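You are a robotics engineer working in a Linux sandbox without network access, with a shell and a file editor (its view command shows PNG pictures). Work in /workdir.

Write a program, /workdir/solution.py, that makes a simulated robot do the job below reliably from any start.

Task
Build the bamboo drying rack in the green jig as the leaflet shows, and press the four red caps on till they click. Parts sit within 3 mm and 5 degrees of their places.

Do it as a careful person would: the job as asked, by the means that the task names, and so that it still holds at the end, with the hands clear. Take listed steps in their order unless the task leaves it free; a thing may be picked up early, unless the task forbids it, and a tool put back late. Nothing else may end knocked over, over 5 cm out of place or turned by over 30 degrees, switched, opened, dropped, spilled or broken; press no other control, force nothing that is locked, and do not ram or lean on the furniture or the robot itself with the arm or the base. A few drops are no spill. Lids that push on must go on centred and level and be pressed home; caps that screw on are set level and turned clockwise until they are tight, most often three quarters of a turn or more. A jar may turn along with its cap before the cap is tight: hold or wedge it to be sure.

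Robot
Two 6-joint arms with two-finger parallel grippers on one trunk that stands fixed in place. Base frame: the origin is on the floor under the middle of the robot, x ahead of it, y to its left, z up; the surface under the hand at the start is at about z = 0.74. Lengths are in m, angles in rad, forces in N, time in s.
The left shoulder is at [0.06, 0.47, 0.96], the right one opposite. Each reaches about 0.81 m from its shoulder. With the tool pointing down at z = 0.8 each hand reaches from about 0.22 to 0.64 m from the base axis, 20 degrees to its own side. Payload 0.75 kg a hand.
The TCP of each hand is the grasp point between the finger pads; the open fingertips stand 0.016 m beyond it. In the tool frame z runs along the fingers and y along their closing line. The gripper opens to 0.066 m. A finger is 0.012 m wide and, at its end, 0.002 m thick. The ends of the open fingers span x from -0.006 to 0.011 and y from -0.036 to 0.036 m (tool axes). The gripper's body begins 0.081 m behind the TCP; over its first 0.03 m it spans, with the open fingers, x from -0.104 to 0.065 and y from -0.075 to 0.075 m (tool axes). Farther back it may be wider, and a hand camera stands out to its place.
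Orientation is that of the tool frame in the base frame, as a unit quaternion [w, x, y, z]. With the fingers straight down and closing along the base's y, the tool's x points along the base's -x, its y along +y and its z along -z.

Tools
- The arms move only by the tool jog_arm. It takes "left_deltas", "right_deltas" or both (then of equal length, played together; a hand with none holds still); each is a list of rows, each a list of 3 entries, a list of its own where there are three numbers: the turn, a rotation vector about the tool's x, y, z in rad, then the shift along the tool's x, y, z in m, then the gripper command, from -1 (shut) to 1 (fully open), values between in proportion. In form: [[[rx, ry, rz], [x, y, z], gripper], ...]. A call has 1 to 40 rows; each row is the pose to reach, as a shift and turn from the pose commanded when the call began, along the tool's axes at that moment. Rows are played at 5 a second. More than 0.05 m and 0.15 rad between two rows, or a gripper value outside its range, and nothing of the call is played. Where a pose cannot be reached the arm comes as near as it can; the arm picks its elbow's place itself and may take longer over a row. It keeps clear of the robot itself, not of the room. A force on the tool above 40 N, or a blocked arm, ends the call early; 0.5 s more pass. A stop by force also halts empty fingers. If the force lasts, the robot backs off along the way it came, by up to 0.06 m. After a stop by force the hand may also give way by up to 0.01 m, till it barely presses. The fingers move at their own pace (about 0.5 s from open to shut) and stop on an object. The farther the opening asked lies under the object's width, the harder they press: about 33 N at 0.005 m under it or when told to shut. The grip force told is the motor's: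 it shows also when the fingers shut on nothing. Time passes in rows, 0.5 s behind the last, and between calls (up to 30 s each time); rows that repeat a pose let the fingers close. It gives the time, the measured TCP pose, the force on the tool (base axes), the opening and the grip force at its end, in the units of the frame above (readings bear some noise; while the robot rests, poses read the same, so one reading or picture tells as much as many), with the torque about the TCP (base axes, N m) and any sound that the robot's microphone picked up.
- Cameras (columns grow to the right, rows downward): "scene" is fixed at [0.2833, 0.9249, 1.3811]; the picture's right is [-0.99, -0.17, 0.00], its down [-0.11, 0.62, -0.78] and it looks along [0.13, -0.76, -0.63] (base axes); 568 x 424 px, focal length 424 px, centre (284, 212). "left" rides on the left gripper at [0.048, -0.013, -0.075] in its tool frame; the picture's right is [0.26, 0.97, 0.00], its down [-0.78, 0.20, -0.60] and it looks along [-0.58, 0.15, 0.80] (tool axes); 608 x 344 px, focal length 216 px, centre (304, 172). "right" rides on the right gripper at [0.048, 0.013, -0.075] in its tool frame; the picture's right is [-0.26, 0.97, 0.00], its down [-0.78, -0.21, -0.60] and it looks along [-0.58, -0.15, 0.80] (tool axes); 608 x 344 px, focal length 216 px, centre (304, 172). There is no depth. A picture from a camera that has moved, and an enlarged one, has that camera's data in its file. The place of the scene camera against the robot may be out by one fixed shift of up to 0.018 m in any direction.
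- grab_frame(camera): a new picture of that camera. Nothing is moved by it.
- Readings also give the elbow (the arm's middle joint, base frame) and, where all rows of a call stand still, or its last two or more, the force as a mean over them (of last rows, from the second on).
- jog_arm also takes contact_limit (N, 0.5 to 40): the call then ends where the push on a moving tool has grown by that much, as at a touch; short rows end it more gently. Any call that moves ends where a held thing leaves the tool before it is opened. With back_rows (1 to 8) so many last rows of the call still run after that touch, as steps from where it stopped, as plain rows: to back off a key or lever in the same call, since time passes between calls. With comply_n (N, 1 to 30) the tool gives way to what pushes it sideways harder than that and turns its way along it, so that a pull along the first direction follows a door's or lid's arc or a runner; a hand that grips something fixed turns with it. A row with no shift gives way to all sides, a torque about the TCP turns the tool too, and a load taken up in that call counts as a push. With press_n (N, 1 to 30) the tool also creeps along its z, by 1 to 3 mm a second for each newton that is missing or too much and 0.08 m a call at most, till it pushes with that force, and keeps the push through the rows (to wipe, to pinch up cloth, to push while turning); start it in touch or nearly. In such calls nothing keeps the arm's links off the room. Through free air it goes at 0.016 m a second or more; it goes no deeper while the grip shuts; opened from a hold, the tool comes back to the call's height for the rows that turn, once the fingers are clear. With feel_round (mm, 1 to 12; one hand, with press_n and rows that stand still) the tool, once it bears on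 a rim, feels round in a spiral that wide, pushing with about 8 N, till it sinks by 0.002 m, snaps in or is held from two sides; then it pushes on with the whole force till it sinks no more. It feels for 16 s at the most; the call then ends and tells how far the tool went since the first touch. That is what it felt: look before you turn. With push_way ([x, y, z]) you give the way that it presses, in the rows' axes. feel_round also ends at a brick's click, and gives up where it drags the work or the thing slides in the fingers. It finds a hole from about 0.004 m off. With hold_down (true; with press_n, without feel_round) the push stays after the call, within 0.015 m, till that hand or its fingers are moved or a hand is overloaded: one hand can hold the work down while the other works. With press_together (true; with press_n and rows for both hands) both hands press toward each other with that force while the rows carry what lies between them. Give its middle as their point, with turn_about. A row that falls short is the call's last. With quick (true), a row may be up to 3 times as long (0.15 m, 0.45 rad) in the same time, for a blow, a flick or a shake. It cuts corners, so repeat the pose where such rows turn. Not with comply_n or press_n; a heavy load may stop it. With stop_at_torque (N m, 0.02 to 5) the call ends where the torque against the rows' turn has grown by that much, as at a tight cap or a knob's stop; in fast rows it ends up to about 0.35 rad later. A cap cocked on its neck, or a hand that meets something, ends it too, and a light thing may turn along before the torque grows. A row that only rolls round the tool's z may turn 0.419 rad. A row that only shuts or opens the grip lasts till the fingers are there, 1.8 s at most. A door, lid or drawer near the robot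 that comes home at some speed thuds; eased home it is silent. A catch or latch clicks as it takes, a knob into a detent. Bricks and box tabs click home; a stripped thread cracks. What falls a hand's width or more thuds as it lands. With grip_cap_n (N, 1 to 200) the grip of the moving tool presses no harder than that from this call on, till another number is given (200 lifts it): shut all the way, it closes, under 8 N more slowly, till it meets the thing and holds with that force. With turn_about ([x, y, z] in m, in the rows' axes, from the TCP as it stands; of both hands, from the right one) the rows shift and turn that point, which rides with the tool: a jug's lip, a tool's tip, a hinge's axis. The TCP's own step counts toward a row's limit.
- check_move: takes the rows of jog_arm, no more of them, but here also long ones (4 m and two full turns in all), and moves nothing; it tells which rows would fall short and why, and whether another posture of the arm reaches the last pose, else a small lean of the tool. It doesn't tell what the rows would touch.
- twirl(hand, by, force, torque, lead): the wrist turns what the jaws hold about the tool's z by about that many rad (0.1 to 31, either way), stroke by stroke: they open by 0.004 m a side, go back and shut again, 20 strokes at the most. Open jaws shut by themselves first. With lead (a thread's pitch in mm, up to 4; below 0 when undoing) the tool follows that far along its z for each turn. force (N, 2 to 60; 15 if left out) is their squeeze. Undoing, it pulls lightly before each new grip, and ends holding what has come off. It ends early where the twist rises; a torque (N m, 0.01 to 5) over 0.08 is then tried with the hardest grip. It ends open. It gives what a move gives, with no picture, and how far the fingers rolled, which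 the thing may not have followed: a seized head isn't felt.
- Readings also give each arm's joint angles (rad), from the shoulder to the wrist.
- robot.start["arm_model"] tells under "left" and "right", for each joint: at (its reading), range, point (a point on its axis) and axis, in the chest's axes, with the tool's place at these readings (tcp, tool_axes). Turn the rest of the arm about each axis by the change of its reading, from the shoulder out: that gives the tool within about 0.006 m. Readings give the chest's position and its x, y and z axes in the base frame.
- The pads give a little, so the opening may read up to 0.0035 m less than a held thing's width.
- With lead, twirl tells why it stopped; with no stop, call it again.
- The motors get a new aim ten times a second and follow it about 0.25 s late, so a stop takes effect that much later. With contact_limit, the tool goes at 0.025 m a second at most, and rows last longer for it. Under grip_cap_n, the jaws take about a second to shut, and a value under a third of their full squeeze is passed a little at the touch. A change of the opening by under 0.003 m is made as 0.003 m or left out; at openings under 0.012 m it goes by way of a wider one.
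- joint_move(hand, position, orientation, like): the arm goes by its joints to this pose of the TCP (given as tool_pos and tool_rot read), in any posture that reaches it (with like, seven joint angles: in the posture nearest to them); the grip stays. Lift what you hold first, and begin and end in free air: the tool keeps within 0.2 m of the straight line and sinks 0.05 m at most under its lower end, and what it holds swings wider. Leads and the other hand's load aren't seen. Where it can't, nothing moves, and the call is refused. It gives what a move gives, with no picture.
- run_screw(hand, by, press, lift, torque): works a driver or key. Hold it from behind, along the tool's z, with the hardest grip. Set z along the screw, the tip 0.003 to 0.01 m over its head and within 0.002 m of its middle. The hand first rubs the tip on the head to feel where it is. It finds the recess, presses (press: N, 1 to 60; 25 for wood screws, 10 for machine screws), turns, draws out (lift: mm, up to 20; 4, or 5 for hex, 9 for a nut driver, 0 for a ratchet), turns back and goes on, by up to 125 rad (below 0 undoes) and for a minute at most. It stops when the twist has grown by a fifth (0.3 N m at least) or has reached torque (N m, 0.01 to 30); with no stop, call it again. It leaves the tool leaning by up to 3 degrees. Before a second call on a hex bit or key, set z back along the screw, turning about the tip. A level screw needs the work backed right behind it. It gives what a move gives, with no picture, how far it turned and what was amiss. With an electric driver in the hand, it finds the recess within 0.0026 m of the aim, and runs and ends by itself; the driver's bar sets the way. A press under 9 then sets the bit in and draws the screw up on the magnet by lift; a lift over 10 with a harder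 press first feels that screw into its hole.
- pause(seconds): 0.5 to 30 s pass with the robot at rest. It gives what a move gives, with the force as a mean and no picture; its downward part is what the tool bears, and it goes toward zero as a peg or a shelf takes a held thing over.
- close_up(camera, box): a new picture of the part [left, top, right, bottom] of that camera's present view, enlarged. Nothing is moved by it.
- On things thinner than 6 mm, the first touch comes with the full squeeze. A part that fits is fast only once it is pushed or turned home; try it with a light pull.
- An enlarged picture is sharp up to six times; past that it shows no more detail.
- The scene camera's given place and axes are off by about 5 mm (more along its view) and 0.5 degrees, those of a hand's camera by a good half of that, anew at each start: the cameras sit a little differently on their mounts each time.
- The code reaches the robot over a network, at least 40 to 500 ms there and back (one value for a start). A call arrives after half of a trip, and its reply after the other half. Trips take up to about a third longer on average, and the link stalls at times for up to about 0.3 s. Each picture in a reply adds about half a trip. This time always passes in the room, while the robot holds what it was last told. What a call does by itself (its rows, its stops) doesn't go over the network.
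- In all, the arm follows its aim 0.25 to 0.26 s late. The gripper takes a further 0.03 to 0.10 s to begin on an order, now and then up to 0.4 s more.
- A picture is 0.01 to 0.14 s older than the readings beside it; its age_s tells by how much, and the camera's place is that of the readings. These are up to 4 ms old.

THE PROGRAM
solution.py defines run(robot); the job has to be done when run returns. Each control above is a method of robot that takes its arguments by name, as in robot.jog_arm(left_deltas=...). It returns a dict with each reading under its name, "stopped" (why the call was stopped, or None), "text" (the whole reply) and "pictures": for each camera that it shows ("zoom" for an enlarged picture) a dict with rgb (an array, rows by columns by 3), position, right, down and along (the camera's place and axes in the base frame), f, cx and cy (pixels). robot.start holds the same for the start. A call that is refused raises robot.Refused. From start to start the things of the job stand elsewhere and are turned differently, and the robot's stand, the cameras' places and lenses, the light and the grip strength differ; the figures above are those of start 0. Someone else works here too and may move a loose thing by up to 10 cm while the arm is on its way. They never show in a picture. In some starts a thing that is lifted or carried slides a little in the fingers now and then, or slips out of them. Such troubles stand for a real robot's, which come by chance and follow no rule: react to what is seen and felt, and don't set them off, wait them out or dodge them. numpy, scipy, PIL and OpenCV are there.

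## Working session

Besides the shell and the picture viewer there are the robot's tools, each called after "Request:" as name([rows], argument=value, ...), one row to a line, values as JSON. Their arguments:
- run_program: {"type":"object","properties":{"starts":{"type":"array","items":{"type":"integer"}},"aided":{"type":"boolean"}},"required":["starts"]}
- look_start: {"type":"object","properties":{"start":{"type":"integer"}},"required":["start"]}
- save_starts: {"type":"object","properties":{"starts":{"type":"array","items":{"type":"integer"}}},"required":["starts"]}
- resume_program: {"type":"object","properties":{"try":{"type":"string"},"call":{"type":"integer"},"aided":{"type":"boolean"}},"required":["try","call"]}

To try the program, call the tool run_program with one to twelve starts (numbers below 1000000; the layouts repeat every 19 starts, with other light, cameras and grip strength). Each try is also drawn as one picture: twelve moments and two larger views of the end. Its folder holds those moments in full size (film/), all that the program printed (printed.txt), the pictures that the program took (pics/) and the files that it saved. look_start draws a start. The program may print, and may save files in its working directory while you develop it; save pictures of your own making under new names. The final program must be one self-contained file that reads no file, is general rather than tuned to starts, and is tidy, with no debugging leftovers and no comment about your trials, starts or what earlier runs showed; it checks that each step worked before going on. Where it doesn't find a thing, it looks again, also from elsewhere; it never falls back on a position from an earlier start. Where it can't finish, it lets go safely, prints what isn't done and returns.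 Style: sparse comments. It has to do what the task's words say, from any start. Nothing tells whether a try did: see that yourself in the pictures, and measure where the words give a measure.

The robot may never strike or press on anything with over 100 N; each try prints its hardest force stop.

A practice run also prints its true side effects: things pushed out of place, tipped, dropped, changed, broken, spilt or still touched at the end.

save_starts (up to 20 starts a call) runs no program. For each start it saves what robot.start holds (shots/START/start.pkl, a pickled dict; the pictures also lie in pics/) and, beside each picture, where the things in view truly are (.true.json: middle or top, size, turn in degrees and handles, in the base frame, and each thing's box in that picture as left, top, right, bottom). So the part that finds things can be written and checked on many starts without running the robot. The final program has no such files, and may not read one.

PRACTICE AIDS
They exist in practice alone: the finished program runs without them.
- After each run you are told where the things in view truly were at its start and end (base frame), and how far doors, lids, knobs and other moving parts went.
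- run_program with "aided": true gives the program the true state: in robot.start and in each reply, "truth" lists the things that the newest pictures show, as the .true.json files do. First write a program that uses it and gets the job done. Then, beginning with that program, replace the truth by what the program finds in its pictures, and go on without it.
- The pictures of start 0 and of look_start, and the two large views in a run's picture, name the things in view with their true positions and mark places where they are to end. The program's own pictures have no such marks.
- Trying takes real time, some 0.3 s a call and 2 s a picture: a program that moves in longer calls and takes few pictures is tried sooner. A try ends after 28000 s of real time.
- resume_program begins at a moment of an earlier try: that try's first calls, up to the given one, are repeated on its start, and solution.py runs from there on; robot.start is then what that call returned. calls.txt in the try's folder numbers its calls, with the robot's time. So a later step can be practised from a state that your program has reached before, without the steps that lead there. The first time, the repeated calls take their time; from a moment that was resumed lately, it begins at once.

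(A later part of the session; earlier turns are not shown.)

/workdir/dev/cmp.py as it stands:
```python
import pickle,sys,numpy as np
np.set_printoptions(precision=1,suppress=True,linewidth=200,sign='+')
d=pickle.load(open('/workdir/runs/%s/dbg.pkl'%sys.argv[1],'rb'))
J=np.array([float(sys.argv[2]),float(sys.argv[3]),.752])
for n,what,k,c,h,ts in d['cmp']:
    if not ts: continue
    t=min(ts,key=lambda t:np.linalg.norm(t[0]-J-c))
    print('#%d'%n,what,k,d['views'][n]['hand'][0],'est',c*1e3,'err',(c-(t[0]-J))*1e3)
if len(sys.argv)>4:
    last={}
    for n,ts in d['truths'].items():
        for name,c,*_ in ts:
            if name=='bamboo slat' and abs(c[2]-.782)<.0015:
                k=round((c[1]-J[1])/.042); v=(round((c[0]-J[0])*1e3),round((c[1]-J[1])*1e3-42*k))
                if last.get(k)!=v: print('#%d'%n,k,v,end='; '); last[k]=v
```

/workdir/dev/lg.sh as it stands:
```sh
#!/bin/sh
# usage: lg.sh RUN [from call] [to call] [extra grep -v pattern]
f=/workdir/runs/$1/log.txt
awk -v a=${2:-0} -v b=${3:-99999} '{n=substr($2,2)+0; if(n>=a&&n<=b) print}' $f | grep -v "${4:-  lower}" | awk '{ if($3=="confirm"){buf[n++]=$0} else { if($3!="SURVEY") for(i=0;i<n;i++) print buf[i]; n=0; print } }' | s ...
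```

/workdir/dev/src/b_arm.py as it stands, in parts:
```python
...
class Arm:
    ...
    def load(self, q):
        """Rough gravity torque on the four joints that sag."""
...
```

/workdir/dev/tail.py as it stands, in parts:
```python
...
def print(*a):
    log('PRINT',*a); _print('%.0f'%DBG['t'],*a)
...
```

```bash
cd /workdir && dev/lg.sh 020_start3 744 812 "pregrasp\|  slid\|confirm" | head -42; python dev/cmp.py 020_start3 .41 .115 | grep cover;  python - <<'E'
import pickle
d=pickle.load(open('runs/020_start3/dbg.pkl','rb'))
for n in range(760,790):
    print(n,[(c,y,t) for k,c,y,t in d['truths'].get(n,[]) if 'cover' in k and c[1]<.3],end='; ')
E
```

```text
#747 WAY direct cover [436.9 433.9 752.2] yaw 4.5 roll 0.1 pitch -0.1 left cost 0.2 lean 5 at [-22. 0. 17.5] open 0.044 -> [488.1 117.6 785.7] yaw -89.7 roll 0.0 pitch 0.
#749 lower [-2. 5.9 -37.1] [0.79, 0.31, 0.14] lag 3.1 free 4.1 F [1.4 0.1 3.2]
#750 lower [-0.5 3.9 -31.4] [0.76, 0.32, 0.12] lag 3.3 free 4.1 F [0.9 0.1 3.1]
#751 lower [1.4 -0.7 -23.6] [-0.08, -0.54, -0.27] lag 1.6 free 4.1 F [-2.1 0.7 1.5]
#752 lower [-1.1 -1.6 -18.8] [0.02, 0.06, -0.16] lag 2.7 free 4.1 F [-1.1 -0.4 3.1]
#753 lower [-1.6 -1.4 -14. ] [0.06, 0.21, -0.12] lag 3.8 free 4.1 F [2. -1.1 3.4]
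#754 lower [-1.4 -0.7 -10.2] [0.07, 0.21, -0.17] lag 4.7 free 4.1 F [0.7 -1. 2.3]
#755 lower [-0.2 -0.8 -6.6] [0.06, -0.02, -0.02] lag 4.5 free 4.1 F [1.2 0.2 2.7]
#756 lower [0.4 0.1 -4.6] [0.07, -0.08, 0.1] lag 4.7 free 4.1 F [1.3 -0.1 1.5]
#757 lower [0.8 0.8 -1.5] [0.06, -0.28, 0.21] lag 3.1 free 4.1 F [-0.5 -0.4 2.8]
#758 lower [-0.3 0. -0.6] [-0.1, 0.41, 0.18] lag 3.7 free 4.1 F [1.9 -0.2 2.5]
#759 lower [1. -0.3 0.7] [-0.2, -0.01, 0.17] lag 3.3 free 4.1 F [-2.8 0. 1. ]
#760 picked cover gap 23.0
#763 in_hand fit 315 [0.2 -0.5 -0.1] mm [0.2 -0.5 -0. ] deg share 0.98 n 115
#765 in_hand fit 317 [0.1 -0.5 0. ] mm [0.2 -0.4 -0. ] deg share 0.98 n 103
#765 anchor [0.4 2. -0.1] mm [-0. 0.1 0.2] deg
#765 lower [1.1 2.9 -45.1] [0.61, 0.43, 0.18] lag 6.7 free 3.0 F [0.5 -0.3 2.4]
#766 lower [2.6 1. -35.1] [-0.28, -0.47, 0.34] lag 2.8 free 3.0 F [-9.1 6.3 -1. ]
#767 lower [0.6 1.2 -31.9] [-0.15, -0.25, 0.14] lag 4.4 free 3.0 F [-2.8 2.7 1.3]
#768 lower [-2.1 1.3 -29.5] [0.18, 0.25, -0.05] lag 5.8 free 3.0 F [-0.3 0.3 1.9]
#769 lower [-1.3 0.5 -25.8] [0.1, 0.28, -0.06] lag 5.2 free 3.0 F [1.4 -2.4 2.6]
#770 lower [-0.7 -0.1 -24.1] [0.08, 0.26, -0.07] lag 5.2 free 3.0 F [1.9 -2.3 1.9]
#771 lower [0.6 -0.5 -22.9] [0.06, -0.1, -0.06] lag 4.0 free 3.0 F [-2.2 1.5 0.9]
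#773 in_hand fit 320 [0.1 -0.5 -1.4] mm [0.4 1.8 -0.3] deg share 0.98 n 101
#773 PECK cover stirred left 12.9
#775 in_hand fit 322 [-0. -0.6 -1.1] mm [0.4 2.1 -0.2] deg share 0.93 n 99
#775 anchor [-0.8 2.2 0.4] mm [-0.1 0. 0.1] deg
#775 lower [1.5 0.8 -26.8] [-0.87, -0.95, -0.17] lag -11.3 free 3.0 F [9.2 -6.8 -2.4]
#776 lower [0.5 2.9 -24.4] [0.05, -0.33, 0.24] lag -7.6 free 3.0 F [9.5 -6.9 -1.7]
#777 lower [0.1 1.1 -21.8] [0.07, -0.21, 0.05] lag -6.3 free 3.0 F [7. -4.8 -1. ]
#778 lower [-1.3 0.2 -20.6] [0.21, 0.11, 0.01] lag -3.4 free 3.0 F [5. -3.4 -0.9]
#780 in_hand fit 325 [0.5 -0.9 -0.4] mm [0.4 1. -0.8] deg share 0.76 n 67
#780 SLID fit 326 [11.5 -0.4 -2.5] mm [0.5 4.5 0.2] deg share 0.89 n 94
#780 PECK cover stirred left 15.0
#782 in_hand fit 327 [0.1 -0.3 -0.5] mm [0.1 -0.1 0.2] deg share 0.89 n 89
#782 anchor [-1. 2.4 0.1] mm [-0.1 0. 0.2] deg
#782 lower [-1.3 4.5 -26.4] [-0.31, -1.19, 0.23] lag -10.9 free 3.1 F [8.6 -6.5 -2.8]
#783 lower [2.3 1.5 -21.2] [-0.21, -0.78, 0.24] lag -10.2 free 3.1 F [10. -6.4 -2.3]
#784 lower [0.2 1.6 -20. ] [0.12, -0.09, -0.03] lag -7.5 free 3.1 F [8.6 -5.4 -1.4]
#786 in_hand fit 330 [-0.5 -0.3 -1.5] mm [0.3 1.6 0.2] deg share 0.88 n 84
#786 PECK cover stirred left 19.9
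#788 in_hand fit 332 [-0. -0.7 -0.7] mm [0.3 0.4 -0.2] deg share 0.79 n 74
#765 sight cover l est [+75.   -4.  +83.1] err [-0.  -2.  +0.1]
#775 sight cover l est [+74.7  -1.5 +64.7] err [+1.7 -2.5 -0.3]
#782 sight cover l est [+77.1  -3.5 +64.4] err [ +2.1 -14.5  -0.6]
#788 sight cover l est [+71.5  -6.9 +62.3] err [ +1.5 -18.9  -0.7]
#794 sight cover l est [+73.8  -3.5 +65.9] err [ +1.8 -22.5  -1.1]
#803 sight cover l est [+75.2  -0.8 +65.4] err [ +2.2 -18.8  -1.6]
#869 sight cover l est [+78.1  -4.2 +83.1] err [+1.1 -1.2 +0.1]
#887 verify cover l est [+74.6  +0.3 +37.7] err [+0.6 -0.7 -0.3]
#887 verify cover l est [+74.7  +0.3 +37.9] err [+0.7 -0.7 -0.1]
#908 sight cover l est [-75.1  -3.3 +83. ] err [+0.9 -0.3 +1. ]
#926 verify cover l est [-74.2  -0.7 +38.8] err [+0.8 -0.7 +0.8]
#926 verify cover l est [-74.3  -0.3 +38.1] err [+0.7 -0.3 +0.1]
760 []; 761 []; 762 [([0.483, 0.114, 0.861], -90.0, 0)]; 763 [([0.483, 0.114, 0.861], -90.0, 0)]; 764 [([0.485, 0.113, 0.835], -90.0, 0)]; 765 [([0.485, 0.113, 0.835], -90.0, 0)]; 766 [([0.483, 0.115, 0.825], -90.0, 1)]; 767 [([0.485, 0.115, 0.822], -90.0, 1)]; 768 [([0.488, 0.115, 0.819], -89.0, 0)]; 769 [([0.487, 0.116, 0.816], -89.0, 0)]; 770 [([0.487, 0.116, 0.814], -89.0, 0)]; 771 [([0.485, 0.117, 0.813], -90.0, 0)]; 772 [([0.485, 0.116, 0.801], -90.0, 3)]; 773 [([0.485, 0.116, 0.801], -90.0, 3)]; 774 [([0.483, 0.116, 0.817], -90.0, 1)]; 775 [([0.483, 0.116, 0.817], -90.0, 1)]; 776 [([0.484, 0.114, 0.815], -90.0, 0)]; 777 [([0.485, 0.115, 0.812], -90.0, 0)]; 778 [([0.486, 0.116, 0.811], -90.0, 0)]; 779 [([0.485, 0.116, 0.805], -90.0, 1)]; 780 [([0.485, 0.116, 0.805], -90.0, 1)]; 781 [([0.485, 0.126, 0.817], -90.0, 1)]; 782 [([0.485, 0.126, 0.817], -90.0, 1)]; 783 [([0.482, 0.129, 0.812], -90.0, 1)]; 784 [([0.484, 0.128, 0.81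], -90.0, 0)]; 785 [([0.485, 0.129, 0.81], -90.0, 1)]; 786 [([0.485, 0.129, 0.81], -90.0, 1)]; 787 [([0.48, 0.127, 0.815], -90.0, 1)]; 788 [([0.48, 0.127, 0.815], -90.0, 1)]; 789 [([0.486, 0.128, 0.815], -90.0, 1)]; 
```

```bash
cd /workdir && dev/lg.sh 020_start0 100 200 "  lower\|  slid" | grep -B7 "out of reach"; echo; dev/lg.sh 020_start6 200 300 "  lower\|  slid" | grep -B8 "not where"; echo; dev/lg.sh 020_start3 709 716; echo;  dev/lg.sh 020_start3 940 1100 "xx" | grep -B7 "get round"; dev/lg.sh 020_start0 700 1000 "  lower\|  slid" | grep "PECK cover\|SLID" | head -24
```

```text
#142 VERIFY foot False [-0.5 0.7 0.2] yaw -0.1 roll 0.1 pitch 0.1
#142 VERIFY foot True [-0.5 0.6 -0. ] yaw -0.1 roll 0.0 pitch -0.0
#146 confirm foot fit 108 [515.7 -18.5 739.9] yaw -88.6 roll 0.7 pitch 0.0 share 0.51 shown 1.00 colour 0.50
#146 WAY direct foot [515.7 -18.5 739.9] yaw -88.6 roll 0.7 pitch 0.0 left cost 4.4 lean 25 at [-47.1 0. 20. ] open 0.044 -> [365. 282.8 751. ] yaw -0.7 roll 0.0 pitch 0.
#148 pregrasp fit 111 [0.4 -0.6 0.3] mm [-0.8 0.2 0.4] deg share 0.73 shown 0.75 colour 0.71
#160 picked foot gap 23.0
#163 in_hand fit 112 [0.3 -1. -0.8] mm [-0.2 0.3 -0.1] deg share 0.53 n 62
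#163 PRINT Trouble: a pose is out of reach.

#212 SURVEY {'foot': 1, 'rail': 2, 'slat': 5, 'cover': 2, 'cap': 4}
#217 confirm foot fit 142 [606.1 259.9 739.9] yaw 74.0 roll -1.7 pitch -0.4 share 0.55 shown 0.93 colour 0.69
#217 WAY relay foot [606.1 259.9 739.9] yaw 74.0 roll -1.7 pitch -0.4 left cost 0.3 lean 15 at [75. 1.6 41. ] open 0.044 -> [363. 161.5 751.9] yaw 89.6 roll 0.0 pitch 0.0
#219 pregrasp fit 145 [0.2 -0.9 -0.9] mm [0. 0. 0.1] deg share 0.60 shown 0.80 colour 0.76
#229 picked foot gap 7.0
#232 in_hand fit 146 [0.9 -1.1 0.8] mm [0.9 0.1 0.4] deg share 0.51 n 52
#232 SLID fit 147 [1.9 -3. -2.9] mm [5.9 -0.2 0.7] deg share 0.77 n 86
#251 confirm foot fit 149 [371.4 155.4 757.1] yaw 89.3 roll -33.3 pitch -0.7 share 0.19 shown 0.95 colour 0.40
#251 PRINT Trouble: a foot is not where it was expected.

#709 PECK slat 0 left -0.2
#709 seated slat [0.8 0.4 0.1] yaw -0.2 roll 0.3 pitch 0.5 lag 5.7
#716 confirm slat fit 288 [412.4 33.7 777.9] yaw 0.1 roll -0.2 pitch 0.2 share 0.92 shown 1.00 colour 0.61
#716 confirm slat fit 291 [412.4 33.7 777.9] yaw 0.1 roll -0.1 pitch 0.2 share 0.92 shown 1.00 colour 0.61
#716 PRINT Trouble: a slat is not where it was expected.

#974 lower [1. 0.6 -18.4] [-0.12, -0.08, 0.16] lag 3.4 free 2.8 F [-1.9 5. 2.8]
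#975 lower [0.1 1.2 -13.6] [0.1, 0.03, 0.18] lag 4.5 free 2.8 F [-0.8 3.2 2.3]
#976 lower [-0.8 2. -10.7] [0.4, 0.15, 0.21] lag 6.2 free 2.8 F [0.4 -2.7 1.6]
#977 lower [-1. 2.2 -8.3] [0.53, 0.2, 0.17] lag 7.4 free 2.8 F [0.6 -2.9 3.9]
#978 lower [-0.7 1.2 -6.6] [0.26, 0.1, 0.26] lag 8.4 free 2.8 F [-1.7 2.8 4.5]
#979 lower [-0.7 1.7 -6.1] [0.39, 0.26, 0.38] lag 10.1 free 2.8 F [1.6 -3.6 4.3]
#980 lower [-0.7 1.9 -5.7] [0.35, 0.48, 0.35] lag 11.7 free 2.8 F [1.5 -4.4 5.9]
#980 PRINT Trouble: the fingers did not get round a cap.
#836 SLID fit 355 [0. 0.9 -5. ] mm [-0.3 1.9 -0.1] deg share 0.81 n 70
#885 PECK cover stirred left 19.0
#885 PECK cover 0 left 19.0
#900 PECK cover stirred left 18.9
#900 PECK cover 1 left 18.9
#910 SLID fit 385 [-0.2 -1. -0.1] mm [1. 1.8 -0.1] deg share 0.94 n 97
#910 PECK cover stirred left 14.7
#919 SLID fit 390 [0.2 -0.9 0.9] mm [0.6 -2.6 -0. ] deg share 0.96 n 98
#919 PECK cover stirred left 15.1
#936 PECK cover stirred left 19.8
#937 PECK cover 4 left 19.6
#948 PECK cover stirred left 20.3
#948 PECK cover 5 left 20.3
```

```bash
cd /workdir && wc -l dev/src/* && cat dev/build.sh
```

```text
   98 dev/src/a_geom.py
  199 dev/src/b_arm.py
  158 dev/src/c_shapes.py
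   39 dev/src/d_colour.py
  266 dev/src/e_vision.py
  138 dev/src/e_world.py
  177 dev/src/f_calib.py
  124 dev/src/g_bench.py
  183 dev/src/h_plan.py
  394 dev/src/i_build.py
 1776 total
#!/bin/sh
cd /workdir && cat dev/src/*.py dev/tail.py > solution.py && sed -i "s/^LIMIT=2500/LIMIT=${1:-2500}/" solution.py && python -m py_compile solution.py
```

```bash
cd /workdir && cat dev/src/a_geom* dev/src/b_arm*
```

```text
"""Builds the bamboo drying rack: feet, rails, slats, cover strips, caps."""
from collections import namedtuple
from functools import lru_cache

import cv2
import numpy as np
from numpy.linalg import norm
from scipy.optimize import least_squares

MM = 1e-3
DEG = np.pi / 180
DOWN = np.diag([-1.0, 1.0, -1.0])
HANDS = ("left", "right")


class Trouble(Exception):
    """A step went wrong and can be tried again."""


class Missing(Exception):
    """The job cannot go on."""


# ---------------------------------------------------------------- geometry

def rot(v):
    return cv2.Rodrigues(np.asarray(v, float))[0]


def rotvec(R):
    s = np.array([R[2, 1] - R[1, 2], R[0, 2] - R[2, 0], R[1, 0] - R[0, 1]]) / 2
    angle = np.arctan2(norm(s), (np.trace(R) - 1) / 2)
    if angle > 3:
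        return cv2.Rodrigues(np.ascontiguousarray(R))[0].ravel()
    return s / np.sinc(angle / np.pi)


def rx(a):
    return rot([a, 0, 0])


def ry(a):
    return rot([0, a, 0])


def rz(a):
    return rot([0, 0, a])


def pose(R=None, p=(0, 0, 0)):
    T = np.eye(4)
    T[:3, 3] = p
    if R is not None:
        T[:3, :3] = R
    return T


def shift(x=0.0, y=0.0, z=0.0):
    return pose(None, (x, y, z))


def twist(v):
    return pose(rot(v[3:]), v[:3])


def untwist(T):
    return np.r_[T[:3, 3], rotvec(T[:3, :3])]


def inv(T):
    return pose(T[:3, :3].T, -T[:3, :3].T @ T[:3, 3])


def apply(T, P):
    return np.asarray(P) @ T[:3, :3].T + T[:3, 3]


def square(R):
    u, _, v = np.linalg.svd(R)
    return u @ v


def quat_matrix(q):
    v = np.array(q[1:], float)
    return rot(v / max(norm(v), 1e-12) * 2 * np.arctan2(norm(v), q[0]))


def heading(T):
    return np.arctan2(T[1, 0], T[0, 0])


def wrap(a):
    return (a + np.pi) % (2 * np.pi) - np.pi


def unit(v):
    return v / (norm(v, axis=-1, keepdims=True) + 1e-12)


# ---------------------------------------------------------------- arms

JOINTS = [0, 1, 3, 4, 5, 6]
OPEN = 0.066
STIFFNESS = np.array([43, 265, 227, 10, 37, 10])
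# Joint offsets, sag per joint torque, camera mount: expected value and spread.
CAL_MEAN = np.r_[np.zeros(6), np.array([0.02, 0.02, 0.1, 0.15]) * DEG, np.zeros(6)]
CAL_SPREAD = np.r_[np.array([0.7, 0.7, 0.7, 2, 2.5, 5]) * DEG, np.array([0.04, 0.04, 0.2, 0.2]) * DEG,
                   [3 * MM] * 3, [0.35 * DEG] * 3]


class Arm:
    """One arm. Poses are true ones: the readings, corrected by the calibration."""

    def __init__(self, robot, hand):
        start = robot.start
        model = start["arm_model"][hand]
        chest = pose(np.array(start["chest axes"]).T, start["chest position"])
        self.robot, self.hand = robot, hand
        self.side = 1 if hand == "left" else -1
        self.q0 = np.array(model["at"])[JOINTS]
        self.limits = np.array(model["range"])[JOINTS]
        self.points = apply(chest, np.array(model["point"])[JOINTS])
        self.axes = unit(np.array(model["axis"])[JOINTS] @ chest[:3, :3].T)
        self.tool0 = pose(square(chest[:3, :3] @ np.array(model["tool_axes"]).T), apply(chest, model["tcp"]))
        self.shoulder = self.points[1]
        self.wrist = apply(inv(self.tool0), self.points[4])
        self.span = norm(self.points[2] - self.points[1]) + norm(self.points[4] - self.points[2])
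        self.mount = inv(self.tool0) @ camera_pose(start["pictures"][hand])
        self.cal = CAL_MEAN.copy()
        self.opening = OPEN
        self.heard = ""
        self.tint = None
        self.read(start)
        self.command = self.fk(self.q)

    def chain(self, q):
        T, points, axes = np.eye(4), [], []
        for point, axis, angle in zip(self.points, self.axes, q - self.q0):
            points.append(T[:3, :3] @ point + T[:3, 3])
            axes.append(T[:3, :3] @ axis)
            R = rot(axis * angle)
            T = T @ pose(R, point - R @ point)
        return T @ self.tool0, np.array(points), np.array(axes)

    def fk(self, q):
        return self.chain(q)[0]

    def linearise(self, q, goal):
        T, points, axes = self.chain(q)
        J = np.vstack([np.cross(axes, T[:3, 3] - points).T, axes.T])
        return J, np.r_[goal[:3, 3] - T[:3, 3], rotvec(goal[:3, :3] @ T[:3, :3].T)]

    def solve(self, goal, q):
        for _ in range(30):
            J, e = self.linearise(q, goal)
            if np.abs(e).max() < 1e-6:
                break
            step = np.linalg.solve(J.T @ J + 1e-6 * np.eye(6), J.T @ e)
            q = q + step * min(1, 0.4 / np.abs(step).max())
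        return q, np.abs(e).max() < 1e-4

    def stretch(self, T):
        return norm(apply(T, self.wrist) - self.shoulder)

    def effort(self, T):
        """How awkward the tool poses are; infinite where they, or the poses above them, are out of reach."""
        out = T[..., :3, :3] @ self.wrist + T[..., :3, 3] - self.shoulder
        level = norm(out[..., :2], axis=-1)
        stretch = np.hypot(level, np.maximum(np.abs(out[..., 2]), np.abs(out[..., 2] + 0.08)))
        aside = np.abs(wrap(np.arctan2(-T[..., 1, 0], -T[..., 0, 0]) - np.arctan2(out[..., 1], out[..., 0])))
        cost = (np.maximum(stretch - 0.53, 0) / 0.045) ** 2 + (aside / 2.2) ** 4
        return np.where((stretch < self.span - 0.013) & (level > 0.21) & (aside < 2.8), cost, np.inf)

    def posture(self, T):
        """Joint angles with the elbow up and the wrist bent down, or None."""
        if not 0.2 < self.stretch(T) < self.span - 0.008:
            return None
        w, w0 = apply(T, self.wrist) - self.shoulder, self.points[4] - self.shoulder
        swing = wrap(np.arctan2(w[1], w[0]) - np.arctan2(w0[1], w0[0]))
        q = self.q0.copy()
        q[0] += swing * self.axes[0, 2]
        q[5] = wrap(q[5] + (heading(T) - heading(self.tool0) - swing) * np.sign(self.axes[5, 2]))
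        q, found = self.solve(T, q)
        q[5] = wrap(q[5])
        inside = (q > self.limits[:, 0] + 0.12).all() and (q < self.limits[:, 1] - 0.12).all()
        return q if found and inside and q[4] > 0.3 and abs(q[3]) < 1.45 and q[2] > 0.3 else None

    def load(self, q):
        """Rough gravity torque on the four joints that sag."""
        T, points, axes = self.chain(q)
        torque = np.zeros(6)
        for at, weight, last in (((points[1] + points[2]) / 2, 7.8, 2), ((points[2] + points[4]) / 2, 6.9, 3),
                                 ((points[4] + T[:3, 3]) / 2, 8.8, 6)):
            torque[:last] += (axes * np.cross(at - points, [0, 0, -weight])).sum(1)[:last]
        return torque[1:5]

    def bend(self, load, cal):
        return cal[:6] + np.r_[0, cal[6:10] * load, 0]

    def true_tool(self, q):
        return self.fk(q + self.bend(self.load(q), self.cal))

    def lens(self, cal=None):
        return self.mount @ twist((self.cal if cal is None else cal)[10:])

    @property
    def tool(self):
        return self.true_tool(self.q)

    @property
    def lag(self):
        """How far the tool stands above its command."""
        return self.fk(self.q)[2, 3] - self.command[2, 3]

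    def read(self, reply):
        h = self.hand
        q = np.array(reply[h + "_joint angles"])[JOINTS]
        J, e = self.linearise(q, pose(quat_matrix(reply[h + "_tool_rot"]), reply[h + "_tool_pos"]))
        w = np.repeat([1e-4, 7e-4], 3) ** -2
        self.q = q + np.linalg.solve(J.T @ (J * w[:, None]) + np.eye(6) / 8e-4 ** 2, J.T @ (w * e))
        self.gap = reply[h + "_finger_gap"]
        self.force = np.array(reply[h + "_wrist_force"])
        self.heard += " ".join(line for line in reply["text"].splitlines() if line.startswith(("sound", "heard")))

    def play(self, path, **options):
        """Plays motor poses as rows."""
        for i in range(0, len(path), 40):
            grip = float(np.clip(2 * self.opening / OPEN - 1, -1, 1))
            steps = [untwist(inv(self.command) @ T).round(7) for T in path[i:i + 40]]
            rows = [[s[3:].tolist(), s[:3].tolist(), grip] for s in steps]
            reply = self.robot.jog_arm(**{self.hand + "_deltas": rows}, **options)
            self.read(reply)
            trace("jog", self, reply)
            self.command = self.command @ twist(steps[-1])
            astray = norm(rotvec(self.command[:3, :3].T @ self.fk(self.q)[:3, :3])) > 0.3
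            if reply["stopped"] or astray or "out of reach" in reply["text"]:
                trace("short", self, reply, path)
                self.command = self.fk(self.q)
                raise Trouble(f"the {self.hand} arm stopped" if reply["stopped"] else "a pose is out of reach")
        trace("played", self, reply, path)

    def motor_pose(self, T, force=(0, 0, 0)):
        """The pose to command so that the tool stands at T and pushes with that force."""
        q = self.posture(T)
        if q is None:
            raise Trouble("a pose is out of reach")
        q = q - self.bend(self.load(q), self.cal) + force @ self.linearise(q, T)[0][:3] / STIFFNESS
        return self.fk(q), q

    def between(self, A, B, spin, n):
        """Poses on the way: the wrist swings round the shoulder while the tool keeps its tilt and height."""
        a, b = apply(A, self.wrist) - self.shoulder, apply(B, self.wrist) - self.shoulder
        swing = wrap(np.arctan2(b[1], b[0]) - np.arctan2(a[1], a[0]))
        rest = rotvec(rz(-spin) @ B[:3, :3] @ A[:3, :3].T)
        most = max(norm(a), norm(b), self.span - 0.015)
        path = []
        for t in np.arange(1, n + 1) / n:
            R = rz(t * spin) @ rot(t * rest) @ A[:3, :3]
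            out = rz(t * swing) @ (a + t * (rz(-swing) @ b - a))
            out[2] = A[2, 3] + t * (B[2, 3] - A[2, 3]) + R[2] @ self.wrist - self.shoulder[2]
            out[:2] *= min(1, np.sqrt(most ** 2 - out[2] ** 2) / norm(out[:2]))
            path.append(pose(R, self.shoulder + out - R @ self.wrist))
        return path

    def route(self, goals, pace):
        path, A, qa = [], self.command, self.q
        for goal in goals:
            B, qb = self.motor_pose(goal)
            spin = (qb - qa)[[0, 5]] @ np.sign(self.axes[[0, 5], 2])
            spin += wrap(heading(B) - heading(A) - spin)
            rough = [A] + self.between(A, B, spin, 12)
            steps = np.array([untwist(inv(S) @ T) for S, T in zip(rough, rough[1:])])
            rows = max(norm(steps[:, :3], axis=1).max() / pace, norm(steps[:, 3:], axis=1).max() / min(0.125, 5 * pace))
            path += self.between(A, B, spin, int(12 * rows) + 1)
            A, qa = B, qb
        return path

    def move(self, *goals, pace=0.03):
        path = self.route(goals, pace)
        self.play(path + path[-1:])

    def nudge(self, step, turn=(0, 0, 0), rows=1):
        A = self.command
        self.play([pose(rot(np.multiply(turn, t)) @ A[:3, :3], A[:3, 3] + np.multiply(step, t))
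                   for t in np.arange(1, rows + 1) / rows])

    def set_fingers(self, opening, **options):
        self.opening = opening
        self.play([self.command] * 3, **options)

    def picture(self, box=None):
        if box is None:
            reply = self.robot.grab_frame(camera=self.hand)
        else:
            reply = self.robot.close_up(camera=self.hand, box=[int(v) for v in box])
        return View(next(iter(reply["pictures"].values())), self)
```

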